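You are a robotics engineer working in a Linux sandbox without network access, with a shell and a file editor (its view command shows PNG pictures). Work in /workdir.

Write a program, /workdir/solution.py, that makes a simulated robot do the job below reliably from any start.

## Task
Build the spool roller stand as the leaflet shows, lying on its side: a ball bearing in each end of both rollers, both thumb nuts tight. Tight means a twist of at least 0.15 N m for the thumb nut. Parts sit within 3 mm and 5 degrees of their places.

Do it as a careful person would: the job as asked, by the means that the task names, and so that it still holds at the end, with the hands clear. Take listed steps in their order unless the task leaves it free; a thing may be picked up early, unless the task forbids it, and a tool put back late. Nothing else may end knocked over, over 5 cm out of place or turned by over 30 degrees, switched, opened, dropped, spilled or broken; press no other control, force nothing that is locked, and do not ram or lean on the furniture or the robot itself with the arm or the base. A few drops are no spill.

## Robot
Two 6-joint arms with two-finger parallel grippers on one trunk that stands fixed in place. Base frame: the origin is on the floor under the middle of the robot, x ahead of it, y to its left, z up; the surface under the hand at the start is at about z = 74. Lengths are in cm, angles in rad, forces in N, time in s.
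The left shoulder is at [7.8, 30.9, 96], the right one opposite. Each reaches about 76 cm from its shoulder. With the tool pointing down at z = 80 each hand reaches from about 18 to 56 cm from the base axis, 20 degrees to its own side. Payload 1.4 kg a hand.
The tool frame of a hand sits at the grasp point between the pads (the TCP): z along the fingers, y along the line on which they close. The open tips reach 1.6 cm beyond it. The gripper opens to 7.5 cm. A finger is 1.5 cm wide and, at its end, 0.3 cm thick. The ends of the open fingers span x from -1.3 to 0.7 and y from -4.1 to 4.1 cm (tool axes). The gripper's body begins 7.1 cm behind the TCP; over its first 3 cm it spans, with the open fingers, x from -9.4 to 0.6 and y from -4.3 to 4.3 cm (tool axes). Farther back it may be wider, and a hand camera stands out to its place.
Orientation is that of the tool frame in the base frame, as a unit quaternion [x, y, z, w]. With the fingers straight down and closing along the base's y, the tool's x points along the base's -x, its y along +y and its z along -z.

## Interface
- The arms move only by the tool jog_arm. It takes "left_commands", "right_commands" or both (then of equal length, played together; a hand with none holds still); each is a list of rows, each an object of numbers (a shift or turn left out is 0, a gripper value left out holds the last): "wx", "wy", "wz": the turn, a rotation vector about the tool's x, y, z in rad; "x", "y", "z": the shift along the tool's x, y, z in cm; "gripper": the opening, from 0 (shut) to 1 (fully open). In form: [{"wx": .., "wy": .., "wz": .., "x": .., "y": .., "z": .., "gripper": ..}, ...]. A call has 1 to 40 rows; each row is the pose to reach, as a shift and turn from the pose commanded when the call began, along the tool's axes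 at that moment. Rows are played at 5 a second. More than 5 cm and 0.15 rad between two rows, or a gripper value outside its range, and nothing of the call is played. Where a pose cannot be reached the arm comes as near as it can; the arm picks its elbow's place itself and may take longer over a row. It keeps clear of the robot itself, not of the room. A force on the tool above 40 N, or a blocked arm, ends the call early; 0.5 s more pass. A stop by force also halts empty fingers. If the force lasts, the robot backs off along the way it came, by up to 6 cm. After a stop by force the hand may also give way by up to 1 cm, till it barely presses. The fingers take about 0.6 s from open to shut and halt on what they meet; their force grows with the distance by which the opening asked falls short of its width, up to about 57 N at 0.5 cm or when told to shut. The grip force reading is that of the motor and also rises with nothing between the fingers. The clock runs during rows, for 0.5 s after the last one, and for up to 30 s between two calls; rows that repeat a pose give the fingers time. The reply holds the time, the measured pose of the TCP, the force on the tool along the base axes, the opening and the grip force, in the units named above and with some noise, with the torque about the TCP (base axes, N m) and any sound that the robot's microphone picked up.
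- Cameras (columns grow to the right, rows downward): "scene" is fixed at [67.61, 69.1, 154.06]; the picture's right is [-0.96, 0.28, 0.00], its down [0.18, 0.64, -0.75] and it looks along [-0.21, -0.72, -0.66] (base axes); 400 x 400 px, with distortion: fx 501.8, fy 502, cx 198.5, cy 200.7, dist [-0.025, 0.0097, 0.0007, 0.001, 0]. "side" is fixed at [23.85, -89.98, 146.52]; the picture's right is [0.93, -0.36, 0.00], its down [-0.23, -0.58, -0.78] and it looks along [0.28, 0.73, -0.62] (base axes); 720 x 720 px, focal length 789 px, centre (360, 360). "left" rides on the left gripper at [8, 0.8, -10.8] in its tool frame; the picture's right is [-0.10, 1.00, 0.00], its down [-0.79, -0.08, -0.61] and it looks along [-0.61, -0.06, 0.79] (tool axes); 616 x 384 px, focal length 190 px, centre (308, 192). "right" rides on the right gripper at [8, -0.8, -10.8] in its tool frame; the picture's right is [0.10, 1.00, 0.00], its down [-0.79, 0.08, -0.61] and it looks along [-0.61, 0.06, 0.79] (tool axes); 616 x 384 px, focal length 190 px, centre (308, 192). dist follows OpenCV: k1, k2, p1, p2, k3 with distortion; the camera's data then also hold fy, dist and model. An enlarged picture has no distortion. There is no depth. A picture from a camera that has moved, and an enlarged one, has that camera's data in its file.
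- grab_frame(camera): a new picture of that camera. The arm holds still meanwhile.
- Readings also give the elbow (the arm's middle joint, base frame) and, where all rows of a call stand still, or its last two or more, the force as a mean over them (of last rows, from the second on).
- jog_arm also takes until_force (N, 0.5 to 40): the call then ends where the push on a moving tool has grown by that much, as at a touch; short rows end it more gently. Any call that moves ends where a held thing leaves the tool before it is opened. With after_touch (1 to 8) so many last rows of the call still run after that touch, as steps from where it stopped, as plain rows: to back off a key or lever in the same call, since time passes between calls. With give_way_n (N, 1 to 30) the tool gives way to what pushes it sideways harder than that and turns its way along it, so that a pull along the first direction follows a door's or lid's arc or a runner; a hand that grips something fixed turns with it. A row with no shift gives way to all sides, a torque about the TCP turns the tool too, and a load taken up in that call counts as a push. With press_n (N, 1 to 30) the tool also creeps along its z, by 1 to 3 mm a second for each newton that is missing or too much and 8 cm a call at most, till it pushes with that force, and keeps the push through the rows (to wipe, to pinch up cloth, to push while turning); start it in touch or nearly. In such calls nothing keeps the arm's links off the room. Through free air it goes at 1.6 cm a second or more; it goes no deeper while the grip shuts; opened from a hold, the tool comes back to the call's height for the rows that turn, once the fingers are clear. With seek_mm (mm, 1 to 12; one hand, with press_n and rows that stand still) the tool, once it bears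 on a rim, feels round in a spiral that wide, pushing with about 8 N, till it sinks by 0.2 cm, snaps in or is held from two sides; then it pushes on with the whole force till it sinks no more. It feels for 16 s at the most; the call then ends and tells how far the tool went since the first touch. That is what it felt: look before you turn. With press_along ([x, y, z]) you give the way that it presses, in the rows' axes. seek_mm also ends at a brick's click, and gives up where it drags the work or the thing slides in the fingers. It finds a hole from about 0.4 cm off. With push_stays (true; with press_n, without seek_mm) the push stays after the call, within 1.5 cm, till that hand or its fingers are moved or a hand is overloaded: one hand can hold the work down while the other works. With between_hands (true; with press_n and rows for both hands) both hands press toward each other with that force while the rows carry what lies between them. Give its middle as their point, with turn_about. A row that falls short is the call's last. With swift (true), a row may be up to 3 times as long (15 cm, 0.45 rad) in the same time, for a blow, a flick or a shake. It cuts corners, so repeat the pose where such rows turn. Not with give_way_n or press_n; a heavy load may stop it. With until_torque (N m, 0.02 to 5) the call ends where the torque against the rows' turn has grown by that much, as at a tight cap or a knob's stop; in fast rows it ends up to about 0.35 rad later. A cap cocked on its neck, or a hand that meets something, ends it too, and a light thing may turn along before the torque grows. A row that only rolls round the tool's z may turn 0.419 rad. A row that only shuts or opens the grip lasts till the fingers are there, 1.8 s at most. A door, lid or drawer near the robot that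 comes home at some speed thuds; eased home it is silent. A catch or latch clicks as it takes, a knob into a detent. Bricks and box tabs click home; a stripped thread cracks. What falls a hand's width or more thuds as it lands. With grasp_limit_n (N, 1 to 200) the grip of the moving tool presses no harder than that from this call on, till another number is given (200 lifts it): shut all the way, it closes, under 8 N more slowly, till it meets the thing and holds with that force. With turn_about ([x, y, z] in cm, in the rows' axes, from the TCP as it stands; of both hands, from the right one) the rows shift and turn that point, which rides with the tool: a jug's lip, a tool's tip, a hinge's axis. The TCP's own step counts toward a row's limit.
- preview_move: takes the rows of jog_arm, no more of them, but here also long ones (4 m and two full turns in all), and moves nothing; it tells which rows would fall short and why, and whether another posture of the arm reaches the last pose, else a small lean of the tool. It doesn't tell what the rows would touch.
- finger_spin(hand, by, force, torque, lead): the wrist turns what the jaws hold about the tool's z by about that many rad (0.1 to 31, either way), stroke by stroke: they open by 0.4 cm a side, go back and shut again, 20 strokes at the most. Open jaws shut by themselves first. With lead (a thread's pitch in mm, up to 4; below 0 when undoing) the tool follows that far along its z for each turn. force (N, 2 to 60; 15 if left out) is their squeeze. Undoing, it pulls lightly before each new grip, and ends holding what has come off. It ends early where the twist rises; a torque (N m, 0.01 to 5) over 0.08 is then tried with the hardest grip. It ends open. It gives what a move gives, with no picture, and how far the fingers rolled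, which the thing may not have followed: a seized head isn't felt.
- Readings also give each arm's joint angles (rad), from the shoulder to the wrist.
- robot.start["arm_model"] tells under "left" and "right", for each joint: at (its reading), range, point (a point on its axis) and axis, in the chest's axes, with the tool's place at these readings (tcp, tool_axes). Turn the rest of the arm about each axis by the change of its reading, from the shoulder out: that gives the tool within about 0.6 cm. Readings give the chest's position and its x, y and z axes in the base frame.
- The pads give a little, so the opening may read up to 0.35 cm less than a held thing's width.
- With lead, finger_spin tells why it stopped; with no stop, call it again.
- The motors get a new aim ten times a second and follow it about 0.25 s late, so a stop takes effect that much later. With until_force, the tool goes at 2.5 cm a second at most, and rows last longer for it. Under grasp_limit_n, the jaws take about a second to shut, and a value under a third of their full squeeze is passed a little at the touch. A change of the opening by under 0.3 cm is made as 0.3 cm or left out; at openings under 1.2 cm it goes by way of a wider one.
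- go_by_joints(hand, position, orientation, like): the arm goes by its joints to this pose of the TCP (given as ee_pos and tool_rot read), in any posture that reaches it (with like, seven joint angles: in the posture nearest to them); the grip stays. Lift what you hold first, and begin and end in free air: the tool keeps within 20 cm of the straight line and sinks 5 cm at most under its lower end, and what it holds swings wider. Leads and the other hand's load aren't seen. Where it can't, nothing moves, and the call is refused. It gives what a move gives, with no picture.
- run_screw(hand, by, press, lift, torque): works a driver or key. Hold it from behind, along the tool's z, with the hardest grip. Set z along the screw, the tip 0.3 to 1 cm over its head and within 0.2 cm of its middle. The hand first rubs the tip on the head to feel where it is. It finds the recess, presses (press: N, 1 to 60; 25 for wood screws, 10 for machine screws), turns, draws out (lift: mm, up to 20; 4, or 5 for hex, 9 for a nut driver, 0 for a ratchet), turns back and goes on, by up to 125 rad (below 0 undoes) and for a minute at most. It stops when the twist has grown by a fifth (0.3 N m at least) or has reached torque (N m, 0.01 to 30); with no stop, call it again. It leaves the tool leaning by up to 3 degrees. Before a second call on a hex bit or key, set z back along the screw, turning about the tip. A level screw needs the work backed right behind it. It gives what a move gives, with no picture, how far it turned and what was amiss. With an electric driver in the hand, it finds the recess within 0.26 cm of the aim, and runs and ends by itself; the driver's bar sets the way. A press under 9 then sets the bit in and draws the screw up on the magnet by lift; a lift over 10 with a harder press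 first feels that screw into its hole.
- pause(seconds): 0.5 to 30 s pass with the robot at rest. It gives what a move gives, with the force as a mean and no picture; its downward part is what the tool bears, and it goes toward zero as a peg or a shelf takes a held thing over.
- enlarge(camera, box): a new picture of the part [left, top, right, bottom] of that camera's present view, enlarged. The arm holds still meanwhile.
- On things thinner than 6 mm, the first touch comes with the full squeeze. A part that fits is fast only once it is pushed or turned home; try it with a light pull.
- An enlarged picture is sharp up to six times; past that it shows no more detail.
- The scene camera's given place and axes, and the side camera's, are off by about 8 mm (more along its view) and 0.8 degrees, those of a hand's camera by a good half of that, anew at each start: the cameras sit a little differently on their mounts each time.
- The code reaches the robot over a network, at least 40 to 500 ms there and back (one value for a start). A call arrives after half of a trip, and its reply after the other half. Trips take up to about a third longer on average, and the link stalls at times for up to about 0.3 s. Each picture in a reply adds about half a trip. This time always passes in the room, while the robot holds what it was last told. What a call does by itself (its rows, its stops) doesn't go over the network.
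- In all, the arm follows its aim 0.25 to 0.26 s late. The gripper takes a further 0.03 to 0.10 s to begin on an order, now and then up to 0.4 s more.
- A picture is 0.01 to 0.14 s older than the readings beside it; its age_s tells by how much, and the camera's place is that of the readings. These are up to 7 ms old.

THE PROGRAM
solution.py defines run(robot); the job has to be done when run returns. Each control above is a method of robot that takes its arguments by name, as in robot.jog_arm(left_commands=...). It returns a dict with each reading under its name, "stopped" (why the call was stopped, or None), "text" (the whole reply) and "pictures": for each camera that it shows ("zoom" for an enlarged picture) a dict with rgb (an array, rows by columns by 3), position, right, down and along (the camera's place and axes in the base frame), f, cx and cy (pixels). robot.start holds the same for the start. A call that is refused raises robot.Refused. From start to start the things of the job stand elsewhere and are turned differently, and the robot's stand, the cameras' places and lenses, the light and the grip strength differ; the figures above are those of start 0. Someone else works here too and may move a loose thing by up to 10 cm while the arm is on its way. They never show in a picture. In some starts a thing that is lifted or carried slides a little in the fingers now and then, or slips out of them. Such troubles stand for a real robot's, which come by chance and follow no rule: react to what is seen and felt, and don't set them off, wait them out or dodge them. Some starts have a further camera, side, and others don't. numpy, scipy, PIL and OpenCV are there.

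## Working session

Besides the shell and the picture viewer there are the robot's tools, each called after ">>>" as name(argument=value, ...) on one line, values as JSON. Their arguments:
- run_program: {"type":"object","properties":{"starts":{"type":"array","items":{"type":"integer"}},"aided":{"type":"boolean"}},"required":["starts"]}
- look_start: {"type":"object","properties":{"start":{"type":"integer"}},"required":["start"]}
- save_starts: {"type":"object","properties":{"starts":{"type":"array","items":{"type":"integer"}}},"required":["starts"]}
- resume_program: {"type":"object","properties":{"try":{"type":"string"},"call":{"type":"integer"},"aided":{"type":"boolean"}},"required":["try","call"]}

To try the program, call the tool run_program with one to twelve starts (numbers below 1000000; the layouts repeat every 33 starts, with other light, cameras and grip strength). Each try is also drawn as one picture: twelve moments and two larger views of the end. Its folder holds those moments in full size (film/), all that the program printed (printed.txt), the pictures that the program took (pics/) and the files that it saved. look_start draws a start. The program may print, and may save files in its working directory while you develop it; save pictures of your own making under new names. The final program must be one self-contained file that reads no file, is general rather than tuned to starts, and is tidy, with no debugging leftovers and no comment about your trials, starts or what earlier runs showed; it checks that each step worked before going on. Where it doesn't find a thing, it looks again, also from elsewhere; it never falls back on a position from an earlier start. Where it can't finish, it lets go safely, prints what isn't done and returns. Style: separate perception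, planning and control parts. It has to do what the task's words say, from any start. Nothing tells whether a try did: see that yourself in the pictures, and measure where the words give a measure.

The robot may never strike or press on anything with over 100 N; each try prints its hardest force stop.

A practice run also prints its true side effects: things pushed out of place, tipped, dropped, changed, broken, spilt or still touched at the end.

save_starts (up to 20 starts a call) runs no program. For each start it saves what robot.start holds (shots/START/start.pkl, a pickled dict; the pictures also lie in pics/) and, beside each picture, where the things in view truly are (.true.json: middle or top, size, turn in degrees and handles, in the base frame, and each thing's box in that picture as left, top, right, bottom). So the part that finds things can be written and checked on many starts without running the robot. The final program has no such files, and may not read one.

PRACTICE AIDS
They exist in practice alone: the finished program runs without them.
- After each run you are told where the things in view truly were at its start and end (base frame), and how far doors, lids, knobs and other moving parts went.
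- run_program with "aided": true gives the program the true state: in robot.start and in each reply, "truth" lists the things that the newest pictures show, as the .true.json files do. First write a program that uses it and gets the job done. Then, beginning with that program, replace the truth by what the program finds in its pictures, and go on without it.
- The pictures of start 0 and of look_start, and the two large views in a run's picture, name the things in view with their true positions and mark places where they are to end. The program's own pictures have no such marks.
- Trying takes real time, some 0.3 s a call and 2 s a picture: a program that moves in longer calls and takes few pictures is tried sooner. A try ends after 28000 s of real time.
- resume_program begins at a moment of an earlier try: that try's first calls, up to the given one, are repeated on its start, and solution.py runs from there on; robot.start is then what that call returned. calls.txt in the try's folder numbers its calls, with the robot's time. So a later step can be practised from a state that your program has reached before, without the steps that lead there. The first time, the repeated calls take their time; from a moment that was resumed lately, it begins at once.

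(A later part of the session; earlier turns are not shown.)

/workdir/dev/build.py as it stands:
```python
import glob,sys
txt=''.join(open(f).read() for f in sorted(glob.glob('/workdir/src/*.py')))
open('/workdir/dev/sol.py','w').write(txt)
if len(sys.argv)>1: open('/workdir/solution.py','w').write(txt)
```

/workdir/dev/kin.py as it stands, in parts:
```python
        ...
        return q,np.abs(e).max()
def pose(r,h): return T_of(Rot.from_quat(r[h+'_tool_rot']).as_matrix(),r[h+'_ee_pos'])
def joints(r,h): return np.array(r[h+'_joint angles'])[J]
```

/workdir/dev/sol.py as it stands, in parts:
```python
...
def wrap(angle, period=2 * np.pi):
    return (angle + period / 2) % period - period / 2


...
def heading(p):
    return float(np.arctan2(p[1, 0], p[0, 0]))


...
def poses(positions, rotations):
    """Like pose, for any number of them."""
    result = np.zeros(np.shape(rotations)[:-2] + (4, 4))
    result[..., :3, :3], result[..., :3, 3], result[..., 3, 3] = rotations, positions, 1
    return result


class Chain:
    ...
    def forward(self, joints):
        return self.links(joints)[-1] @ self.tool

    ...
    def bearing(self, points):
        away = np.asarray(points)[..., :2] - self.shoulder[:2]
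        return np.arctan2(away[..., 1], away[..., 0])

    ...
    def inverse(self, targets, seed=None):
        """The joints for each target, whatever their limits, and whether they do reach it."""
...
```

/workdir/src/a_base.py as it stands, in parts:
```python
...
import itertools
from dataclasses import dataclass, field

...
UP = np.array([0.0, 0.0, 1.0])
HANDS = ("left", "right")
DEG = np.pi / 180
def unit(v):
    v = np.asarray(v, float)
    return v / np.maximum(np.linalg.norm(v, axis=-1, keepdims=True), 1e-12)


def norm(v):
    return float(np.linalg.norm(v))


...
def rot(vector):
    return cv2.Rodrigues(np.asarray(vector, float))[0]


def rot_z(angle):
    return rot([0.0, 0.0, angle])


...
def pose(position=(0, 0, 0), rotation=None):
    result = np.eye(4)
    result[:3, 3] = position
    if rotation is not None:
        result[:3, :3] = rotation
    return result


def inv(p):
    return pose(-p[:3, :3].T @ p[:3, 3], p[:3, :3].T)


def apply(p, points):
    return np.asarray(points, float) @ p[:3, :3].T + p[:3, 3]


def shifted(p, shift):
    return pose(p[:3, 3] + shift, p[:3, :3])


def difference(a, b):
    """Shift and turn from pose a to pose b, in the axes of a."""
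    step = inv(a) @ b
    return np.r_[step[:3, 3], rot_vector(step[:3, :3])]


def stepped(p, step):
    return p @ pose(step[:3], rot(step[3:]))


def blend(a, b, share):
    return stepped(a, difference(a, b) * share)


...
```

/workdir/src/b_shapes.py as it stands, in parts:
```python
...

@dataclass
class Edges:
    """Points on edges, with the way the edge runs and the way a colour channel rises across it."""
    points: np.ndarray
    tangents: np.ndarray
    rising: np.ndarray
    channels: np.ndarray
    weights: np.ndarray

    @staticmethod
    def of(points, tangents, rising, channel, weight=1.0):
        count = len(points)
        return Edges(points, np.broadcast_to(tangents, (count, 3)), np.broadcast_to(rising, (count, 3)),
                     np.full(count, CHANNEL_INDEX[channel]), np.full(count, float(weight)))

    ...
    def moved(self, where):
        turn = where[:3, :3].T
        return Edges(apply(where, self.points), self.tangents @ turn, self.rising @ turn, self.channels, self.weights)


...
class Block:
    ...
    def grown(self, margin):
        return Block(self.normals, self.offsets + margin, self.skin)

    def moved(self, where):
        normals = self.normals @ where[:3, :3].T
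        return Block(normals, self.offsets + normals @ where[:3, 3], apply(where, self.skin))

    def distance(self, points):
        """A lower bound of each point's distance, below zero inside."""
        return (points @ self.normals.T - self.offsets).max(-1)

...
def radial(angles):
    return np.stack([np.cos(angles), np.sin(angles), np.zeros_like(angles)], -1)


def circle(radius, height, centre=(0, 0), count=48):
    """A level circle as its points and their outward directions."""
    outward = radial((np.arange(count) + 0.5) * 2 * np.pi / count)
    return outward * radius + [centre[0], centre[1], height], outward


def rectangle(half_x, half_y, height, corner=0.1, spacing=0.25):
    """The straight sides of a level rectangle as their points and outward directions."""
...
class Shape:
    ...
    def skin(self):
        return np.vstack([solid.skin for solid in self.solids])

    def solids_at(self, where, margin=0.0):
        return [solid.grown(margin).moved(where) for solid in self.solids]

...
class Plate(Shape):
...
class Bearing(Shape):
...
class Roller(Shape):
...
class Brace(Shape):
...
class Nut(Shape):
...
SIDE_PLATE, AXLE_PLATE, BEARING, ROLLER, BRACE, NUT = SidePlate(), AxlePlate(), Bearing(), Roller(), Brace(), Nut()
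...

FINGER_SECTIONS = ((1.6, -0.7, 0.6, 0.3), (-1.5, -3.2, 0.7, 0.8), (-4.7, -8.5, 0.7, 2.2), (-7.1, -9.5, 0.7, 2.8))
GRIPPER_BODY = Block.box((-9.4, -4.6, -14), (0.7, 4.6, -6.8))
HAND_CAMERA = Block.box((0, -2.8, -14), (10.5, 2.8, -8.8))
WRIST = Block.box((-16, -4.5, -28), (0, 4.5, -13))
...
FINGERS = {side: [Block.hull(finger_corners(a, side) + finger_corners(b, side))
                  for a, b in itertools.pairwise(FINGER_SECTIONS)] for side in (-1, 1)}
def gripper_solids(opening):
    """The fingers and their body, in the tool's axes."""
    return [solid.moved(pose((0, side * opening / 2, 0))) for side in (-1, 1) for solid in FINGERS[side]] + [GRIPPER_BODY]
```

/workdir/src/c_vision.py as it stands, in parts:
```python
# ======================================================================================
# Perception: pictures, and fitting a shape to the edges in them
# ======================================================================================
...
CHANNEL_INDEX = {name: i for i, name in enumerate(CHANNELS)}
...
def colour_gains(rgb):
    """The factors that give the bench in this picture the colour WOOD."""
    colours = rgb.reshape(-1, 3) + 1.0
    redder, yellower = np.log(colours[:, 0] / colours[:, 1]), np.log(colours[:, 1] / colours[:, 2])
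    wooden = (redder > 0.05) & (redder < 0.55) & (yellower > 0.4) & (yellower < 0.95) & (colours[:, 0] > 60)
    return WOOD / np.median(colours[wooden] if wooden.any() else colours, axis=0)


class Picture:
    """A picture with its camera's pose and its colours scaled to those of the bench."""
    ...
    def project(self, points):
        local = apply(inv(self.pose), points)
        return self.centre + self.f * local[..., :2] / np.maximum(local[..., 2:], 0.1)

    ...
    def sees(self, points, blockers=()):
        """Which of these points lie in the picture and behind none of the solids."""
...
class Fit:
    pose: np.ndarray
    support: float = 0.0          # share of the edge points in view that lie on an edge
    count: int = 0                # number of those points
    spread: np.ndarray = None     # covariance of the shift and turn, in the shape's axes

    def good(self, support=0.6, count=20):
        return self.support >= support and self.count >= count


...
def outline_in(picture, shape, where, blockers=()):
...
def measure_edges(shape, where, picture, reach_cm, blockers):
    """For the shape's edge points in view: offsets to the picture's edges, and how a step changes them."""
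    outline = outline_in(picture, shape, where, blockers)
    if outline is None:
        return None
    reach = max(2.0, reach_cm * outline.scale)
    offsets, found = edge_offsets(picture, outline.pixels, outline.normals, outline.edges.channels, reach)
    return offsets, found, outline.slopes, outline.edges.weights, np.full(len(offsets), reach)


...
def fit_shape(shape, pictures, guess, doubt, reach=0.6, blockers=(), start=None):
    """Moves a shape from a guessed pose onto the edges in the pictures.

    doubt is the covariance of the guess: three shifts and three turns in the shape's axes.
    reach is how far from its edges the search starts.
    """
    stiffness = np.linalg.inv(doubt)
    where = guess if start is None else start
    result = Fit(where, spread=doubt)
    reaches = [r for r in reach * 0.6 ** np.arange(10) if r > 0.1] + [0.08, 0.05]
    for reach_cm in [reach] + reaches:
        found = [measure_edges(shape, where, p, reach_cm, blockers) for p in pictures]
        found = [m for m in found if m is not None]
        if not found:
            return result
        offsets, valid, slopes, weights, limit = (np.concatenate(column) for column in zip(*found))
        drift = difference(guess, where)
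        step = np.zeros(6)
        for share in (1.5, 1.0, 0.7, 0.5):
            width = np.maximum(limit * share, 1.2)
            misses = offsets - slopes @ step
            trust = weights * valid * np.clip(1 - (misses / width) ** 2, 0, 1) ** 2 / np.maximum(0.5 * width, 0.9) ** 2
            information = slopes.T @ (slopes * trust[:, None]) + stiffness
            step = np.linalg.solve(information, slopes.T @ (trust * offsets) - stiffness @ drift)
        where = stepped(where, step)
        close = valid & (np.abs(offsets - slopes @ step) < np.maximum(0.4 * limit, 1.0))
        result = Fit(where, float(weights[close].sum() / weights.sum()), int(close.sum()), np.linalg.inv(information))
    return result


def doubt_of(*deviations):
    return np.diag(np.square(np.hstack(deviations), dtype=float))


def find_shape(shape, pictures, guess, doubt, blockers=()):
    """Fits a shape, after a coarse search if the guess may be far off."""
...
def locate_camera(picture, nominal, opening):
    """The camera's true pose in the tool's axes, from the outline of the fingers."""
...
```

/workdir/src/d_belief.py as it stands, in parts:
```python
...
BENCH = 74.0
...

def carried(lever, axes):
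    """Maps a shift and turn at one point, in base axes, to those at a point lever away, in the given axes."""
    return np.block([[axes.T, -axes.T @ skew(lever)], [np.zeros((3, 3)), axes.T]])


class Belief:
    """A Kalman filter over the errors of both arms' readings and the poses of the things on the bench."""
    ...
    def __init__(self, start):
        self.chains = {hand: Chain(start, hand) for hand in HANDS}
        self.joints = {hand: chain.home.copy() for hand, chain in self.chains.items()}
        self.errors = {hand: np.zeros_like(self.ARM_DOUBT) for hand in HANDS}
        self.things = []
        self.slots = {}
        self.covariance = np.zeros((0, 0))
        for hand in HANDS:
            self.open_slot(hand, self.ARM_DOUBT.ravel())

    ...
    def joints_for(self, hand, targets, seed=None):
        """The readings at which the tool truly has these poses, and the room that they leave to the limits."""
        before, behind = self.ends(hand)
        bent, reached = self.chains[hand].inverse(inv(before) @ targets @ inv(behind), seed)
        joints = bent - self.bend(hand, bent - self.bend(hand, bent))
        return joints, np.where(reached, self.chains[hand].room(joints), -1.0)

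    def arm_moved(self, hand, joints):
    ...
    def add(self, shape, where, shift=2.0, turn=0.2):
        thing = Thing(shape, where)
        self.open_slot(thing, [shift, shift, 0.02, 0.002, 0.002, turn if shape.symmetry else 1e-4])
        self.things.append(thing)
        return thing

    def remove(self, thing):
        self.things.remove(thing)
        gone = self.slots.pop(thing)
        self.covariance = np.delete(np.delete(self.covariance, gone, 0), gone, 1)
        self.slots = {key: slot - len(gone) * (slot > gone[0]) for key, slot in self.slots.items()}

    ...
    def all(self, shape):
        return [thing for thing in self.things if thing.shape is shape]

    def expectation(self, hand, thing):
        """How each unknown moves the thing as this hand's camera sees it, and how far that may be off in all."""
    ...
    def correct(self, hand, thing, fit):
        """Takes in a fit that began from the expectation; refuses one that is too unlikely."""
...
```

```bash
cd /workdir; python3 - <<'E'
p='/workdir/src/d_belief.py'; s=open(p).read()
s=s.replace('''def carried(lever, axes):''','''@dataclass
class Load:
    """A part in the fingers, with its pose in the tool's axes."""
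    shape: Shape
    pose: np.ndarray
    width: float


def carried(lever, axes):''')
s=s.replace('''        self.things = []
''','''        self.openings = {hand: float(start[hand + "_width"]) for hand in HANDS}
        self.loads = dict.fromkeys(HANDS)
        self.things = []
''')
open(p,'w').write(s)
E
cat > src/e_eye.py <<'E'


# ======================================================================================
# Perception: colours, the bare bench, and the hand cameras
# ======================================================================================

def colour_masks(picture):
    red, green, blue = np.moveaxis(cv2.GaussianBlur(picture.rgb, (0, 0), 0.6), -1, 0) + 1e-3
    green, blue = green / red, blue / red
    seal = ((green < 0.6) & (blue > 0.5 * green) & (red > 0.35)).astype(np.uint8)
    return {"wood": (green > 0.62) & (green < 0.8) & (blue > 0.26) & (blue < 0.5) & (red > 0.3),
            "orange": (green < 0.59) & (blue < 0.23) & (red > 0.5),
            "red": cv2.dilate(seal, np.ones((3, 3), np.uint8)) > 0,
            "blue": (blue > 1.4) & (blue * red > 0.2),
            "pale": (blue > 0.52) & (blue < 1.1) & (red > 0.55),
            "dark": (red < 0.45) & (blue > 0.42) & (blue < 1.3)}


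def along_axis(bottom, top):
    return np.linspace(bottom, top, 8)[:, None] * UP


PLATE_CORE, PLATE_AROUND = rectangle(6.6, 1.7, 0.8, 0.1, 1.0)[0], rectangle(8.5, 3.7, 0.4, 0.1, 1.0)[0]
APPEARANCE = {    # colour, points that have it, points that mostly have not, and how far the part spreads
    AXLE_PLATE: ("orange", PLATE_CORE, PLATE_AROUND, 7.5),
    SIDE_PLATE: ("orange", PLATE_CORE, PLATE_AROUND, 7.5),
    BRACE: ("blue", along_axis(1.5, 8.5), circle(4.5, 5.0, count=12)[0], 3.5),
    ROLLER: ("pale", np.vstack([along_axis(0.5, 6), circle(1.1, 1.5, count=4)[0], circle(1.6, 7.4, count=6)[0]]),
             circle(3.6, 3.7, count=16)[0], 2.0),
    NUT: ("dark", circle(0.9, 0.9, count=8)[0], circle(2.4, 0.6, count=12)[0], 1.5),
    BEARING: ("red", circle(0.78, 0.7, count=10)[0], circle(1.9, 0.7, count=10)[0], 1.5),
}
BENCH_X, BENCH_Y = np.arange(12, 88, 0.25), np.arange(-80, 80, 0.25)


def bench_grid(stride=1):
    x, y = np.meshgrid(BENCH_X[::stride], BENCH_Y[::stride], indexing="ij")
    return np.stack([x, y, np.full_like(x, BENCH)], -1)


def mask_at(picture, mask, points):
    column, row = np.moveaxis(np.clip(np.round(picture.project(points)).astype(int), 0, picture.size - 1), -1, 0)
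    return mask[row, column]


def coloured_share(picture, mask, points):
    """For each row of points: the share of the visible ones that have the colour, and the share that is visible."""
    seen = picture.sees(points.reshape(-1, 3)).reshape(points.shape[:-1])
    return (mask_at(picture, mask, points) & seen).sum(-1) / np.maximum(seen.sum(-1), 1), seen.mean(-1)


def sightings(picture, masks, shape, rest):
    """Rough poses at which the colours of the picture suggest this part, the likeliest first."""
    colour, core, around, spread = APPEARANCE[shape]
    cells = bench_grid(1 if spread < 2 else 2).reshape(-1, 3) + rest * UP
    plate = isinstance(shape, Plate)
    probes = cells[:, None] + (circle(1.7, 0.8, count=4)[0] if plate else core[::3])
    cells = cells[mask_at(picture, masks[colour], probes).mean(1) > 0.6]
    cells = cells[picture.sees(cells + core.mean(0))]
    found = []
    for yaw in np.arange(0, np.pi, 10 * DEG) if plate else [0.0]:
        inside, visible = coloured_share(picture, masks[colour], cells[:, None] + core @ rot_z(yaw).T)
        likely = (inside > 0.75) & (visible > 0.55)
        outside, _ = coloured_share(picture, masks[colour], cells[likely, None] + around @ rot_z(yaw).T)
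        scores = inside[likely] - outside + 0.2 * visible[likely]
        found += [(score, cell, yaw) for score, cell in zip(scores, cells[likely]) if score > 0.6]
    kept = []
    for _, cell, yaw in sorted(found, key=lambda entry: -entry[0]):
        if all(norm(cell - other[:3, 3]) > 1.5 * spread for other in kept):
            kept.append(pose(cell, rot_z(yaw)))
    surroundings = circle(spread + 3, -rest, count=24)[0]
    return [p for p in kept if coloured_share(picture, masks["wood"], p[:3, 3] + surroundings)[0] > 0.3]


class BenchMap:
    """Where the bench has been seen bare, on a grid of half centimetres."""
    SPACING = 0.5

    def __init__(self):
        self.cells = bench_grid(2)
        self.bare = np.zeros(self.cells.shape[:2], bool)

    def take_in(self, picture):
        cells = self.cells.reshape(-1, 3)
        steep = unit(picture.pose[:3, 3] - cells)[:, 2] > 0.4
        wood = cv2.erode(colour_masks(picture)["wood"].astype(np.uint8), np.ones((2, 2), np.uint8)) > 0
        self.bare |= (steep & mask_at(picture, wood, cells) & picture.sees(cells)).reshape(self.bare.shape)

    def index(self, points):
        steps = np.round((np.asarray(points)[..., :2] - self.cells[0, 0, :2]) / self.SPACING).astype(int)
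        return tuple(np.moveaxis(np.clip(steps, 0, np.array(self.bare.shape) - 1), -1, 0))

    def distances(self, mask):
        """For each cell, how far it is to the nearest one outside the mask."""
        return cv2.distanceTransform(mask.astype(np.uint8), cv2.DIST_L2, 5) * self.SPACING

    def vacate(self, shape, where):
        """The part that stood here has been taken off the bare bench."""
        local = apply(inv(where), self.cells)[..., :2]
        self.bare |= np.all(np.abs(local) < np.abs(shape.skin()).max(0)[:2] + 1.0, axis=-1)

    def clutter(self):
        """Points on top of whatever covers the bench: low if it is narrow, and rising if it is wide."""
        behind_edge = np.cumsum(self.bare, axis=0) > 6
        depth = self.distances(~self.bare)
        covered = (behind_edge & (depth > 0.6))[::2, ::2]
        heights = np.where(depth < 3.5, 2.3, np.minimum(1.8 * depth + 1, 28))[::2, ::2]
        return self.cells[::2, ::2][covered] + heights[covered][:, None] * UP


def tool_reading(reply, hand):
    return pose(reply[hand + "_ee_pos"], Rotation.from_quat(reply[hand + "_tool_rot"]).as_matrix())


class Eye:
    """The camera of one hand; what it sees goes into the belief."""

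    def __init__(self, robot, hand, belief):
        self.robot, self.hand, self.belief = robot, hand, belief
        first = robot.start["pictures"][hand]
        self.gains = colour_gains(first["rgb"])
        self.frame = Picture(first, self.gains)
        self.mount = inv(tool_reading(robot.start, hand)) @ self.frame.pose

    def aim(self, picture, tool=None):
        """Gives a picture the camera's pose and the gripper that hides a part of it."""
        tool = self.belief.tool(self.hand) if tool is None else tool
        picture.pose = tool @ self.mount
        picture.blockers = [s.grown(0.2).moved(tool) for s in gripper_solids(self.belief.openings[self.hand])]
        return picture

    def snap(self, points=None, margin=1.0):
        """A new picture, enlarged as far as it still holds these points with a margin."""
        if points is None:
            return self.aim(Picture(self.robot.grab_frame(camera=self.hand)["pictures"][self.hand], self.gains))
        frame = self.aim(self.frame)
        pixels = np.clip(frame.project(points), 0, frame.size)
        border = margin * frame.f / norm(points.mean(0) - frame.pose[:3, 3])
        low, high = pixels.min(0) - border, pixels.max(0) + border
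        half = frame.size / 2 * np.clip(((high - low) / frame.size).max(), 1 / 6, 0.98)
        middle = np.clip((low + high) / 2, half, frame.size - half)
        box = [float(edge) for edge in np.r_[middle - half, middle + half]]
        return self.aim(Picture(self.robot.enlarge(camera=self.hand, box=box)["pictures"]["zoom"], self.gains))

    def calibrate(self):
        """Finds how the camera truly sits on the hand; the bench has to be behind the fingers."""
        opening = self.belief.openings[self.hand]
        tips = np.array([(0, side * (opening / 2 + 1), z) for side in (-1, 1) for z in (1.6, -3.5)])
        mount = locate_camera(self.snap(apply(self.belief.tool(self.hand), tips), 1.5), self.mount, opening)
        if mount is not None:
            self.mount = mount
        return mount is not None

    def blockers(self, without=None, with_load=True):
        solids = [s for t in self.belief.things if t is not without for s in t.shape.solids_at(t.pose, 0.15)]
        load = self.belief.loads[self.hand]
        if load and with_load:
            solids += load.shape.solids_at(self.belief.tool(self.hand) @ load.pose, 0.25)
        return solids

    def share_in_view(self, thing, tool=None):
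        """How much of the thing's outline neither the gripper nor the picture's border cuts off."""
        frame = self.aim(self.frame, tool)
        edges = thing.shape.edges(apply(inv(thing.pose), frame.pose[:3, 3]))
        return frame.sees(apply(thing.pose, edges.points)).mean() if len(edges.points) else 0.0

    def close_up(self, thing):
        _, doubt = self.belief.expectation(self.hand, thing)
        return self.snap(apply(thing.pose, thing.shape.skin()), 0.6 + min(2.5 * np.sqrt(np.diag(doubt)[:3].max()), 4))

    def examine(self, thing, pictures):
        """Fits the thing in these pictures, leaving the belief as it is."""
        pictures = [self.aim(picture) for picture in pictures]
        _, doubt = self.belief.expectation(self.hand, thing)
        return find_shape(thing.shape, pictures, thing.pose, doubt, self.blockers(thing))

    def locate(self, thing, pictures=None):
        """Looks at the thing and corrects the belief; tells whether it was there."""
        fit = self.examine(thing, pictures or [self.close_up(thing)])
        return fit.good() and self.belief.correct(self.hand, thing, fit)

    def load_close_up(self):
        load = self.belief.loads[self.hand]
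        return self.snap(apply(self.belief.tool(self.hand) @ load.pose, load.shape.skin()), 1.0)

    def locate_load(self, doubt, pictures=None):
        """Measures how the part sits in the fingers; doubt is given in the tool's axes."""
        load = self.belief.loads[self.hand]
        pictures = [self.aim(picture) for picture in pictures or [self.load_close_up()]]
        tool = self.belief.tool(self.hand)
        to_part = carried(load.pose[:3, 3] - FINGERTIPS, load.pose[:3, :3])
        doubt = to_part @ doubt @ to_part.T
        if not load.shape.symmetry:
            doubt[5], doubt[:, 5], doubt[5, 5] = 0, 0, 1e-8
        fit = find_shape(load.shape, pictures, tool @ load.pose, doubt, self.blockers(with_load=False))
        if fit.good():
            load.pose = inv(tool) @ fit.pose
        return fit.good()
E
python3 - <<'E'
p='/workdir/src/b_shapes.py'; s=open(p).read()
s=s.replace('FINGER_SECTIONS =','FINGERTIPS = np.array([0.0, 0.0, 1.2])\nFINGER_SECTIONS =')
open(p,'w').write(s)
E
cat > src/f_plan.py <<'E'


# ======================================================================================
# Planning: ways to hold each part
# ======================================================================================

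FULL_OPENING = 7.5
POINTING_DOWN = np.diag([-1.0, 1.0, -1.0])
JOINT_MARGIN = 0.04


class Trouble(Exception):
    """A step did not work out."""


def tool_rotation(course, tilt=0.0, roll=0.0):
    """Fingers down and the camera behind them, then tilted forward along the course and rolled sideways."""
    return rot_z(course) @ rot([0, -tilt, 0]) @ POINTING_DOWN @ rot([roll, 0, 0])


@dataclass
class Hold:
    """The tool's pose in a part's axes, the part's width between the pads, and the opening to come with."""
    tool: np.ndarray
    width: float
    opening: float
    cost: float


def pinch(point, course, tilt, width, spare, roll=0.0, cost=0.0):
    """A hold whose fingertips come down to the level of this point, on both sides of it."""
    rotation = tool_rotation(course, tilt, roll)
    contact = np.array([0.05 + 0.5 * tilt, 0, 1.6])
    place = np.asarray(point) + UP * (0.55 - contact[0]) * np.sin(tilt) - rotation @ contact
    return Hold(pose(place, rotation), width, min(width + spare, FULL_OPENING), cost)


def tilted(point, course, width, spare, best, most=45):
    """Holds at all tilts; those near the best one, in degrees, cost least."""
    return [pinch(point, course, tilt * DEG, width, spare, cost=((tilt - best) / 22) ** 2)
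            for tilt in range(0, most + 1, 5)]


def side_plate_holds():
    holds = []
    for along, tilt, roll in itertools.product((0, -5.8, 5.8), (0, 10, 20, 30, 40), (0, -6, 6, -11, 11, -15, 15)):
        cost = ((tilt - 10) / 22) ** 2 + abs(along) / 2 + abs(roll) / 2
        holds.append(pinch((along, 0, -0.25), 0, tilt * DEG, Plate.width, 1.8, roll * DEG, cost))
    return holds


HOLDS = {
    AXLE_PLATE: [hold for course in np.arange(0, 360, 15) * DEG for hold in tilted((5, 0, 7.0), course, 0.8, 2.6, 10)],
    SIDE_PLATE: side_plate_holds(),
    BRACE: tilted((0, 0, 6.4), np.pi / 2, Brace.width, 1.8, 15),
    ROLLER: tilted((0, 0, 6.5), 0, 2 * Roller.flange_radius, 1.8, 15),
    BEARING: tilted((0, 0, 0.12), 0, 2 * Bearing.radius, 1.6, 10, 40),
    NUT: tilted((0, 0, 0.25), 0, 2 * Nut.radius, 1.6, 0, 40),
}


def equivalents(shape, where):
    """All poses in which the part would look the same."""
    step = shape.symmetry or 15 * DEG
    return np.array([where @ pose(rotation=rot_z(turn)) for turn in np.arange(0, 2 * np.pi - 1e-6, step)])


# ======================================================================================
# Planning: reach, clearance and paths
# ======================================================================================

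class Planner:
    """Chooses holds, places and paths from what is believed."""
    TRAVEL_LEVEL = BENCH + 12.5       # no part on the bench reaches up to here

    def __init__(self, belief, bench):
        self.belief, self.bench = belief, bench

    def obstacles(self, without=()):
        """Points on the known parts, and points on whatever else covers the bench."""
        parts = [apply(t.pose, t.shape.skin()) for t in self.belief.things if t not in without]
        return np.vstack(parts + [np.zeros((0, 3))]), self.bench.clutter()

    @staticmethod
    def clearance(tool, opening, obstacles):
        """The gaps that the fingers leave, and that the rest of the hand leaves."""
        parts, clutter = (apply(inv(tool), p[np.linalg.norm(p - tool[:3, 3], axis=1) < 34]) for p in obstacles)
        fingers = gripper_solids(opening)[:-1]
        near = parts[np.linalg.norm(parts, axis=1) < 14]
        finger_gap = min(solid.distance(near).min(initial=9.0) for solid in fingers)
        everything = np.vstack([parts, clutter])
        hand_gap = min(min(solid.distance(everything).min(initial=9.0), apply(tool, solid.skin)[:, 2].min() - BENCH)
                       for solid in (GRIPPER_BODY, HAND_CAMERA, WRIST))
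        return finger_gap, hand_gap

    def reach_costs(self, hand, tools, rises):
        """What each of these tool poses costs in posture, when the tool has to be that much higher too."""
        costs = 0.0
        for rise in rises:
            joints, room = self.belief.joints_for(hand, pose(UP * rise) @ tools)
            awkward = 4 * np.clip(0.2 - room, 0, None) + 0.15 * joints[..., 5] ** 2 + 2 * np.clip(joints[..., 2] - 2.5, 0, None)
            costs = np.maximum(costs, np.where(room > JOINT_MARGIN, awkward, np.inf))
        return costs

    def best_of(self, tools, costs, opening, obstacles):
        """The cheapest of these tool poses once clearance is counted in, as its cost and index."""
        best = np.inf, 0
        for index in np.argsort(costs):
            if costs[index] >= best[0]:
                break
            finger_gap, hand_gap = self.clearance(tools[index], opening, obstacles)
            if finger_gap > 0.05 and hand_gap > 0.3:
                best = min(best, (costs[index] + 2 * max(0.8 - finger_gap, 0) + max(2 - hand_gap, 0), index))
        return best

    def best_pose(self, hand, shape, where, tool, opening, rises, obstacles):
        """The best of the poses that look like where, for a part that is held so; gives its cost too."""
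        choices = equivalents(shape, where)
        tools = choices @ tool
        cost, index = self.best_of(tools, self.reach_costs(hand, tools, rises), opening, obstacles)
        return cost, choices[index]

    def transfer(self, thing, goal, rises, holds=None, hands=HANDS):
        """The best hand and hold to take the thing to the goal; the hold is given in the thing's present axes."""
        obstacles = self.obstacles([thing])
        holds = HOLDS[thing.shape] if holds is None else holds
        grips = np.array([hold.tool for hold in holds])[:, None]
        starts = equivalents(thing.shape, thing.pose)
        picks, places = starts @ grips, equivalents(thing.shape, goal) @ grips
        best = np.inf, None, None
        for hand in hands:
            pick_costs, place_costs = self.reach_costs(hand, picks, (0, 3)), self.reach_costs(hand, places, rises)
            bounds = pick_costs.min(1) + place_costs.min(1) + [hold.cost for hold in holds]
            for k in np.argsort(bounds):
                if bounds[k] >= best[0]:
                    break
                hold = holds[k]
                pick_cost, index = self.best_of(picks[k], pick_costs[k], hold.opening, obstacles)
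                place_cost, _ = self.best_of(places[k], place_costs[k], hold.width + 0.7, obstacles)
                if pick_cost + place_cost + hold.cost < best[0]:
                    best = pick_cost + place_cost + hold.cost, hand, replace(hold, tool=inv(thing.pose) @ picks[k, index])
        return best

    def eased(self, hand, targets):
        """Joints for these poses, each tilted outward and drawn inward as far as it takes to reach it."""
        chain = self.belief.chains[hand]
        joints, room = self.belief.joints_for(hand, targets)
        for tilt in np.arange(2, 60, 2) * DEG:
            short = np.flatnonzero(room < JOINT_MARGIN / 2)
            if not len(short):
                return joints
            outward = radial(chain.bearing(targets[short, :3, 3]))
            turns = Rotation.from_rotvec(np.cross(outward, UP) * tilt).as_matrix()
            places = targets[short, :3, 3] - outward * max(tilt - 20 * DEG, 0) * 20
            joints[short], room[short] = self.belief.joints_for(hand, poses(places, turns @ targets[short, :3, :3]))
        raise Trouble(f"the {hand} hand cannot reach {targets[-1, :3, 3].round(1)}")

    def line(self, hand, target, step, start=None):
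        """Joints along a straight line, in steps of about that many cm."""
        start = self.belief.tool(hand) if start is None else start
        change = difference(start, target)
        count = int(np.ceil(max(norm(change[:3]) / step, norm(change[3:]) / min(0.08 * step, 0.11), 1e-3)))
        return self.eased(hand, np.array([stepped(start, change * k / count) for k in range(1, count + 1)]))

    def lifted(self, hand, tool):
        """The same pose, raised till the hand and its load pass over everything."""
        points = [FINGERS[1][0].skin, HAND_CAMERA.skin]
        load = self.belief.loads[hand]
        if load:
            points.append(apply(load.pose, load.shape.skin()))
        return shifted(tool, UP * max(0.0, self.TRAVEL_LEVEL - apply(tool, np.vstack(points))[:, 2].min()))

    def route(self, hand, target):
        """Joints along a path that rises, swings across and comes straight down on the target."""
        start = self.belief.tool(hand)
        rise = self.line(hand, self.lifted(hand, start), 1.8)
        above = self.lifted(hand, target)
        descent = np.vstack([self.eased(hand, above[None]), self.line(hand, target, 1.8, above)])
        shares = np.linspace(0, 1, 200)[:, None]
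        joints = rise[-1] + (descent[0] - rise[-1]) * shares
        tools = self.belief.tool(hand, joints)
        spans = np.array([difference(a, b) for a, b in itertools.pairwise(tools)])
        length = np.maximum(np.linalg.norm(spans[:, :3], axis=1) / 3.2, np.linalg.norm(spans[:, 3:], axis=1) / 0.11)
        count = int(np.ceil(1.25 * length.sum())) + 1
        phases = np.linspace(0, 1, count + 1)[1:]
        picked = np.searchsorted(np.cumsum(length), (phases - 0.25 * np.sin(2 * np.pi * phases) / (2 * np.pi)) * length.sum())
        swing = self.eased(hand, np.array([self.lifted(hand, tool) for tool in tools[np.minimum(picked, 199)]]))
        return np.vstack([rise, swing, descent])
E
cat > src/g_arm.py <<'E'


# ======================================================================================
# Control: one arm and its gripper
# ======================================================================================

class Arm:
    """Plays paths of joint angles, leading each joint by what its friction holds it back."""
    ROW_KEYS = ("x", "y", "z", "wx", "wy", "wz")
    ROWS_PER_CALL = 40
    USUAL_PLAY = np.array([0.0015, 0.007, 0.007, 0.011, 0.008, 0.011])

    def __init__(self, robot, hand, belief):
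        self.robot, self.hand, self.belief = robot, hand, belief
        self.chain = belief.chains[hand]
        self.command = tool_reading(robot.start, hand)
        self.bias = np.zeros(6)
        self.play = self.USUAL_PLAY.copy()
        self.reply = robot.start

    @property
    def joints(self):
        return self.belief.joints[self.hand]

    @property
    def width(self):
        return self.belief.openings[self.hand]

    def take_reply(self, reply):
        self.reply = reply
        self.belief.arm_moved(self.hand, self.chain.inverse(tool_reading(reply, self.hand), self.joints)[0])
        self.belief.openings[self.hand] = float(reply[self.hand + "_width"])

    def send(self, commands, opening=None, **options):
        """Plays commanded poses; gives the reason if the robot stopped early."""
        commands = self.in_small_steps(commands)
        for first in range(0, len(commands), self.ROWS_PER_CALL):
            chunk = commands[first:first + self.ROWS_PER_CALL]
            rows = [dict(zip(self.ROW_KEYS, map(float, difference(self.command, c)))) for c in chunk]
            if opening is not None:
                rows = [dict(row, gripper=float(np.clip(opening / FULL_OPENING, 0, 1))) for row in rows]
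            self.take_reply(self.robot.jog_arm(**{self.hand + "_commands": rows}, **options))
            if self.reply["stopped"]:
                self.command = tool_reading(self.reply, self.hand)
                return self.reply["stopped"]
            self.command = chunk[-1]
        return None

    def in_small_steps(self, commands):
        result = []
        for before, after in itertools.pairwise([self.command, *commands]):
            change = difference(before, after)
            count = int(max(norm(change[:3]) / 4.6, norm(change[3:]) / 0.14)) + 1
            result += [blend(before, after, k / count) for k in range(1, count + 1)]
        return result

    def follow(self, path, opening=None, settle=3, free=True, **options):
        """Follows the path and comes to rest on its end; a free one also teaches the joints' friction."""
        reached, sides, commands = self.joints, np.zeros(6), []
        for joints in path:
            moving = np.abs(joints - reached) > 0.0005
            sides = np.where(moving, np.sign(joints - reached), sides)
            reached = np.where(moving, joints, reached)
            commands.append(joints + self.bias + self.play * sides)
        commands += [commands[-1]] * settle + [path[-1] + self.bias]
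        commands = np.clip(commands, self.chain.low + 0.002, self.chain.high - 0.002)
        stopped = self.send(list(self.chain.forward(commands)), opening, **options)
        if free and settle and not stopped:
            short = np.clip(path[-1] - self.joints, -0.012, 0.012) * np.abs(sides)
            self.bias += 0.35 * short
            self.play = np.clip(self.play + 0.15 * short * sides, 0.3 * self.USUAL_PLAY, 2 * self.USUAL_PLAY + 0.002)
        return stopped

    def grip(self, opening, rows=4):
        """Moves the fingers alone."""
        return self.send([self.command] * rows, opening)
E
sed -i 's/^from dataclasses import dataclass, field/from dataclasses import dataclass, replace/' src/a_base.py
cat > src/h_job.py <<'E'


# ======================================================================================
# The job: finding the parts
# ======================================================================================

NEEDED = {AXLE_PLATE: 1, SIDE_PLATE: 1, BRACE: 1, ROLLER: 2, NUT: 2, BEARING: 4}
SIDES = {"left": 1, "right": -1}


class Cell:
    """Both hands with their eyes, and the small moves that every step is made of."""

    def __init__(self, robot):
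        self.belief = Belief(robot.start)
        self.bench = BenchMap()
        self.planner = Planner(self.belief, self.bench)
        self.arms = {hand: Arm(robot, hand, self.belief) for hand in HANDS}
        self.eyes = {hand: Eye(robot, hand, self.belief) for hand in HANDS}

    def tool(self, hand):
        return self.belief.tool(hand)

    def travel(self, hand, target, opening=None):
        return self.arms[hand].follow(self.planner.route(hand, target), opening)

    def slide(self, hand, target, step=1.0, opening=None, **options):
        return self.arms[hand].follow(self.planner.line(hand, target, step), opening, **options)

    def park(self, hand):
        side = SIDES[hand]
        self.travel(hand, pose((25, side * 46, 97), tool_rotation(side * 30 * DEG, 10 * DEG)))


class Scout:
    """Looks over the bench for parts."""
    VIEWS = (((36, 24, 95), 0, 8), ((40, 4, 94), -25, 12), ((44, 14, 93), -50, 25), ((50, 28, 93), 5, 28),
             ((38, 38, 94), 45, 5), ((34, 10, 92), 30, 0))      # place, course and tilt of the left hand

    def __init__(self, cell):
        self.cell, self.belief = cell, cell.belief
        self.votes = {}

    def survey(self, hand):
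        eye, side, calibrated = self.cell.eyes[hand], SIDES[hand], False
        for (x, y, z), course, tilt in self.VIEWS:
            self.cell.travel(hand, pose((x, side * y, z), tool_rotation(side * course * DEG, tilt * DEG)))
            calibrated = calibrated or eye.calibrate()
            if calibrated:
                self.look_around(hand)

    def look_around(self, hand):
        eye = self.cell.eyes[hand]
        picture = eye.snap()
        masks = colour_masks(picture)
        for shape in NEEDED:
            for thing in self.belief.all(shape):
                if eye.share_in_view(thing) > 0.7:
                    self.votes[thing] = self.votes.get(thing, 0) + (1 if eye.locate(thing, [picture]) else -1)
            for where in sightings(eye.aim(picture), masks, shape, shape.rests[0]):
                self.check(eye, shape, where, picture)
        self.cell.bench.take_in(eye.aim(picture))

    def check(self, eye, shape, where, picture):
        """Takes a sighting into the belief if a close-up bears it out."""
        if any(norm(t.place[:2] - where[:2, 3]) < APPEARANCE[shape][3] + 0.5 for t in self.belief.things
               if APPEARANCE[t.shape][0] == APPEARANCE[shape][0]):
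            return
        thing = self.belief.add(shape, where, 1.0, 0.15 if isinstance(shape, Plate) else 2.0)
        if eye.examine(thing, [picture]).good(0.55, 10):
            fit = eye.examine(thing, [eye.snap(apply(where, shape.skin()), 2.0)])
            if fit.good(0.7) and self.belief.correct(eye.hand, thing, fit):
                self.votes[thing] = 1
                return
        self.belief.remove(thing)
E
python3 dev/build.py; python3 -c "
import sys; sys.path.insert(0,'dev'); import sol"
```

```text
(no output)
```

```bash
cd /workdir; python3 - <<'E'
p='/workdir/src/c_vision.py'; s=open(p).read()
s=s.replace('''    support: float = 0.0          # share of the edge points in view that lie on an edge
    count: int = 0                # number of those points
    spread: np.ndarray = None     # covariance of the shift and turn, in the shape's axes

    def good(self, support=0.6, count=20):
        return self.support >= support and self.count >= count
''','''    spread: np.ndarray            # covariance of the shift and turn, in the shape's axes
    matched: np.ndarray           # for each edge point in view, whether it lies on an edge
    channels: np.ndarray          # and its colour channel

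    def good(self, share=0.6, count=20, channel=None):
        matched = self.matches(channel)
        return matched.sum() >= max(count, share * len(matched))

    def matches(self, channel=None):
        return self.matched if channel is None else self.matched[self.channels == CHANNEL_INDEX[channel]]
''')
s=s.replace("return offsets, found, outline.slopes, outline.edges.weights, np.full(len(offsets), reach)","return offsets, found, outline.slopes, outline.edges.weights, outline.edges.channels, np.full(len(offsets), reach)")
s=s.replace("result = Fit(where, spread=doubt)","result = Fit(where, doubt, np.zeros(0, bool), np.zeros(0, int))")
s=s.replace("offsets, valid, slopes, weights, limit =","offsets, valid, slopes, weights, channels, limit =")
s=s.replace("result = Fit(where, float(weights[close].sum() / weights.sum()), int(close.sum()), np.linalg.inv(information))","result = Fit(where, np.linalg.inv(information), close, channels)")
open(p,'w').write(s)
p='/workdir/src/h_job.py'; s=open(p).read()
s=s.replace('''            if fit.good(0.7) and self.belief.correct(eye.hand, thing, fit):''','''            if fit.good(0.7) and self.axles_agree(eye, thing, fit, zoom) and self.belief.correct(eye.hand, thing, fit):''')
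s=s.replace('''            fit = eye.examine(thing, [eye.snap(apply(where, shape.skin()), 2.0)])
''','''            zoom = eye.snap(apply(where, (AXLE_PLATE if isinstance(shape, Plate) else shape).skin()), 2.0)
            fit = eye.examine(thing, [zoom])
''')
s+='''
    def axles_agree(self, eye, thing, fit, picture):
        """The two plates look alike but for the tips of the axles."""
        if not isinstance(thing.shape, Plate):
            return True
        tips = fit_shape(AXLE_PLATE, [picture], fit.pose, doubt_of([0.2] * 3, [0.03] * 3), 0.5, eye.blockers(thing))
        if thing.shape is AXLE_PLATE:
            return tips.good(0.55, 15, "steel")
        return len(tips.matches("steel")) > 25 and not tips.good(0.4, 1, "steel")
'''
open(p,'w').write(s)
E
cat > dev/h.py <<'E'
"""dev harness: overlays, logging, checkpoints, repl"""
import sys,os,time,pickle,traceback,glob,io,contextlib
import numpy as np, cv2
import sol as S
np.set_printoptions(precision=2,suppress=True,linewidth=200)
class Rob:
    def __init__(s,r): s.r=r; s.start=r.start; s.n=0; s.t=0; s.truth={}; s.last=None; s.note(r.start)
    def note(s,rep):
        s.t=rep.get('t',s.t); s.last=rep
        if rep.get('truth'): s.tr=rep['truth']
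    def __getattr__(s,k):
        f=getattr(s.r,k)
        if k=='Refused' or not callable(f): return f
        def g(**kw):
            s.n+=1; rep=f(**kw); s.note(rep)
            if rep.get('stopped'): print(f'   [{s.n}] {k} STOPPED:',rep['stopped'])
            return rep
        return g
G=dict(rob=None,k=0,save=True)
def base(pic):
    return np.clip(pic.rgb*165,0,255).astype(np.uint8)[...,::-1].copy()
def draw(im,pic,shape,where,blockers=(),col=None):
    m=S.measure_edges(shape,where,pic,0.05,blockers)
    if m is None: return im
    px=S.outline_in(pic,shape,where,blockers).pixels
    for o,f,p in zip(m[0],m[1],px):
        c=col or ((0,255,0) if f and abs(o)<max(1,.4*m[-1][0]) else (255,0,255))
        cv2.circle(im,tuple(int(v) for v in np.round(p)),1,c,-1)
    return im
_find=S.find_shape
def find(shape,pics,guess,doubt,blockers=(),*a,**k):
    F=_find(shape,pics,guess,doubt,blockers,*a,**k)
    rob=G['rob']; G['k']+=1
    d=S.difference(guess,F.pose)
    if G.get('verbose',True): print(f"   fit {G['k']:3d} [{rob.n}] {shape.name[:10]:10s} {F.matched.sum():3d}/{len(F.matched):3d} at {F.pose[:3,3]} d {d[:3]} {d[3:]/S.DEG} sd {np.sqrt(np.diag(doubt))[:3]}")
    if G['save']:
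        os.makedirs('f',exist_ok=True)
        for j,P in enumerate(pics):
            if P.f<200 and not G.get('wide'): continue
            cv2.imwrite(f"f/{G['k']:03d}{'_%d'%j if j else ''}_{shape.name.split()[0]}.jpg",draw(base(P),P,shape,F.pose,blockers))
    return F
S.find_shape=find
def wrap_robot(robot):
    G['rob']=Rob(robot); return G['rob']
class Pk(pickle.Pickler):
    def persistent_id(s,o):
        if isinstance(o,Rob): return 'rob'
        for k in ('SIDE_PLATE','AXLE_PLATE','BEARING','ROLLER','BRACE','NUT'):
            if o is getattr(S,k): return k
class Un(pickle.Unpickler):
    def persistent_load(s,k): return G['rob'] if k=='rob' else getattr(S,k)
def save(obj,name):
    with open(f'ck_{name}.pkl','wb') as f: Pk(f).dump((obj,G['rob'].n,G['k']))
    print(f"== checkpoint {name} call {G['rob'].n} t={G['rob'].t} cpu={time.process_time():.0f}")
def load(path):
    obj,n,k=Un(open(path,'rb')).load()
    if G['rob'] is not None: G['rob'].n=n
    G['k']=k
    return obj
def report(b,truth=None,votes={}):
    for t in b.things:
        e=''
        if truth:
            c=[u for u in truth if t.shape.name in u['name']]
            if c:
                u=min(c,key=lambda u:np.hypot(*(np.array(u['centre'][:2])-t.place[:2]))); e=f"err {t.place[:2]-u['centre'][:2]} {S.wrap(S.heading(t.pose)/S.DEG-u['yaw'],180) if t.shape.symmetry else 0:.1f}"
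        print(t.shape.name.ljust(12),t.place,'%.0f'%(S.heading(t.pose)/S.DEG),votes.get(t),e)
    for h in S.HANDS: print(h,(b.errors[h][:3]*1000).round(0).tolist(),b.errors[h][3:,:3].round(2).tolist(),(b.errors[h][3:,3:]*1000).round(0).tolist())
def repl(env,limit=900):
    t0=time.time()
    while time.time()-t0<limit:
        fs=sorted(glob.glob('/workdir/cmd/*.py'))
        if not fs: os.system('sleep 0.3'); continue
        code=open(fs[0]).read(); os.remove(fs[0]); out=io.StringIO()
        if code.strip()=='quit': return
        with contextlib.redirect_stdout(out):
            try: exec(code,env)
            except BaseException: print(traceback.format_exc())
        open(fs[0][:-3]+'.tmp','w').write(out.getvalue()); os.rename(fs[0][:-3]+'.tmp',fs[0][:-3]+'.out'); t0=time.time()
E
mkdir -p cmd; cat > solution.py <<'E'
import sys; sys.path.insert(0,'/workdir/dev')
import h as H, sol as S, numpy as np, cv2
def run(robot):
    rob=H.wrap_robot(robot); cell=S.Cell(rob); sc=S.Scout(cell)
    for hand in('left','right'):
        cell.park('right' if hand=='left' else 'left')
        sc.survey(hand); H.report(cell.belief,robot.start.get('truth'),sc.votes)
        print(cell.arms[hand].bias*1000,cell.arms[hand].play*1000)
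    cell.park('right')
    cv2.imwrite('map.png',cell.bench.bare[::-1,::-1].astype(np.uint8)*255)
    H.save((cell,sc),'survey')
E
python3 dev/build.py
```

```text
(no output)
```

>>> run_program(starts=[10], aided=true)

```text
start 10: the program ran to its end; ended at 165 s after 81 calls; force stops 0; side effects: none; picture: runs/008_start10/film.png
truly, at the start (base frame, cm): axle plate middle [35.2, -3.2, 79.0], turned -61.0 degrees; ball bearing middle [34.7, 32.8, 75.9], turned -97.0 degrees; flanged roller middle [53.5, 11.5, 77.7], turned 169.0 degrees; ball bearing middle [33.4, 22.5, 75.9], turned -97.0 degrees; ball bearing middle [34.0, 27.6, 75.9], turned -97.0 degrees; flanged roller middle [44.8, 36.3, 77.7], turned 14.0 degrees; ball bearing middle [32.8, 17.3, 75.9], turned -97.0 degrees; cross brace middle [54.9, -34.5, 79.0], turned -63.0 degrees; side plate middle [52.1, -19.4, 75.6], turned -88.0 degrees; thumb nut middle [38.3, -20.4, 74.7], turned -29.0 degrees; thumb nut middle [27.4, -18.7, 74.7], turned 50.0 degrees; peg board middle [33.7, 25.1, 75.1], turned -97.0 degrees; plate rest middle [52.1, -19.4, 74.6], turned -88.0 degrees; brace holder middle [54.9, -34.5, 74.6], turned -63.0 degrees
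truly, at the end (base frame, cm): axle plate middle [35.2, -3.2, 79.0], turned -61.0 degrees; ball bearing middle [34.7, 32.8, 75.9], turned -97.0 degrees; flanged roller middle [53.5, 11.5, 77.7], turned 169.0 degrees; ball bearing middle [33.4, 22.5, 75.9], turned -97.0 degrees; ball bearing middle [34.0, 27.6, 75.9], turned -97.0 degrees; flanged roller middle [44.8, 36.3, 77.7], turned 14.0 degrees; ball bearing middle [32.8, 17.3, 75.9], turned -97.0 degrees; cross brace middle [54.9, -34.5, 79.0], turned -63.0 degrees; side plate middle [52.1, -19.4, 75.6], turned -88.0 degrees; thumb nut middle [38.3, -20.4, 74.7], turned -29.0 degrees; thumb nut middle [27.4, -18.7, 74.7], turned 50.0 degrees; peg board middle [33.7, 25.1, 75.1], turned -97.0 degrees; brace holder middle [54.9, -34.5, 74.6], turned -63.0 degrees; plate rest middle [52.1, -19.4, 74.6], turned -88.0 degrees
7/ 56 at [ 27.44 -75.69  74.03] d [-0.56 -0.44  0.03] [ 0.09  0.08 -0.02] sd [1.02 1.01 0.14]
   fit 312 [77] thumb nut   57/ 72 at [ 45.5  -75.78  74.04] d [-0.75 -1.28  0.04] [-0.15  0.11 -0.03] sd [1.02 1.   0.13]
   fit 313 [78] thumb nut   22/ 72 at [ 45.49 -75.74  74.03] d [-0.76 -1.24  0.03] [ 1.38  0.14 -0.03] sd [1.02 1.   0.13]
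   fit 314 [78] thumb nut   29/ 72 at [ 36.47 -74.74  74.04] d [ 1.72 -0.74  0.04] [0.18 0.16 0.07] sd [1.02 1.01 0.14]
   fit 315 [78] thumb nut   58/ 72 at [ 45.38 -75.65  74.07] d [ 3.63 -1.4   0.07] [-0.04  0.26  0.14] sd [1.02 1.   0.14]
   fit 316 [79] thumb nut   15/ 72 at [ 43.76 -75.72  74.07] d [ 2.01 -1.47  0.07] [0.46 0.49 0.08] sd [1.02 1.   0.14]
   fit 317 [79] thumb nut   31/ 72 at [ 36.52 -75.01  73.95] d [ 0.27  0.99 -0.05] [0.5  0.07 0.01] sd [1.02 1.01 0.14]
   fit 318 [79] thumb nut   33/ 72 at [ 36.53 -74.78  74.04] d [-0.97 -0.78  0.04] [ 0.32  0.15 -0.03] sd [1.02 1.01 0.14]
   fit 319 [79] thumb nut   37/ 50 at [ 27.4  -76.09  73.93] d [-0.1   1.41 -0.07] [-0.39 -0.22 -0.02] sd [1.02 1.01 0.15]
   fit 320 [80] thumb nut   18/ 56 at [ 27.45 -75.94  73.93] d [-0.05  1.56 -0.07] [-0.12 -0.02 -0.02] sd [1.02 1.01 0.15]
   fit 321 [80] bearing     29/ 80 at [ 69.43 -16.81  75.6 ] d [0.18 0.44 0.  ] [-0.01 -0.07  0.01] sd [1.   1.01 0.07]
side plate   [ 51.3  -18.87  75.17] 92 8 err [-0.8   0.53] 0.3
cross brace  [ 50.93 -37.2   74.51] -64 0 err [-3.97 -2.7 ] -1.3
roller       [44.28 37.02 74.  ] -0 3 err [-0.52  0.72] 0.0
axle plate   [34.48 -2.57 74.02] 119 7 err [-0.72  0.63] -0.4
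roller       [52.83 12.01 73.99] -0 8 err [-0.67  0.51] 0.0
thumb nut    [ 26.51 -18.    74.01] -0 2 err [-0.89  0.7 ] 0.0
bearing      [32.15 17.93 75.6 ] -0 1 err [-0.65  0.63] 0.0
cross brace  [ 53.96 -33.95  74.5 ] -63 3 err [-0.94  0.55] -0.1
bearing      [33.42 28.29 75.6 ] 0 0 err [-0.58  0.69] 0.0
roller       [44.27 37.01 74.  ] -0 1 err [-0.53  0.71] 0.0
roller       [52.78 11.99 74.  ] 0 1 err [-0.72  0.49] 0.0
left [[-12.0, 24.0, -9.0, -5.0, -46.0, 52.0], [0.0, -1.0, -0.0, 9.0, 2.0, 0.0], [-0.0, 0.0, -0.0, -0.0, -0.0, -0.0]] [[-0.94, 1.2, -0.04], [0.12, -0.09, -0.07]] [[7.0, -17.0, 0.0], [7.0, 1.0, -2.0]]
right [[5.0, 11.0, -0.0, 37.0, 27.0, -13.0], [0.0, 2.0, 3.0, 8.0, 2.0, 0.0], [0.0, 1.0, -1.0, -3.0, 2.0, 1.0]] [[0.0, 1.05, -0.04], [0.05, -0.04, 0.01]] [[-5.0, -13.0, 0.0], [-5.0, 4.0, -0.0]]
[-0.58 -1.23  2.11 -1.31 -0.91  0.21] [ 1.41  4.49  6.26  7.38  8.76 10.8 ]
== checkpoint survey call 81 t=164.5 cpu=79
```

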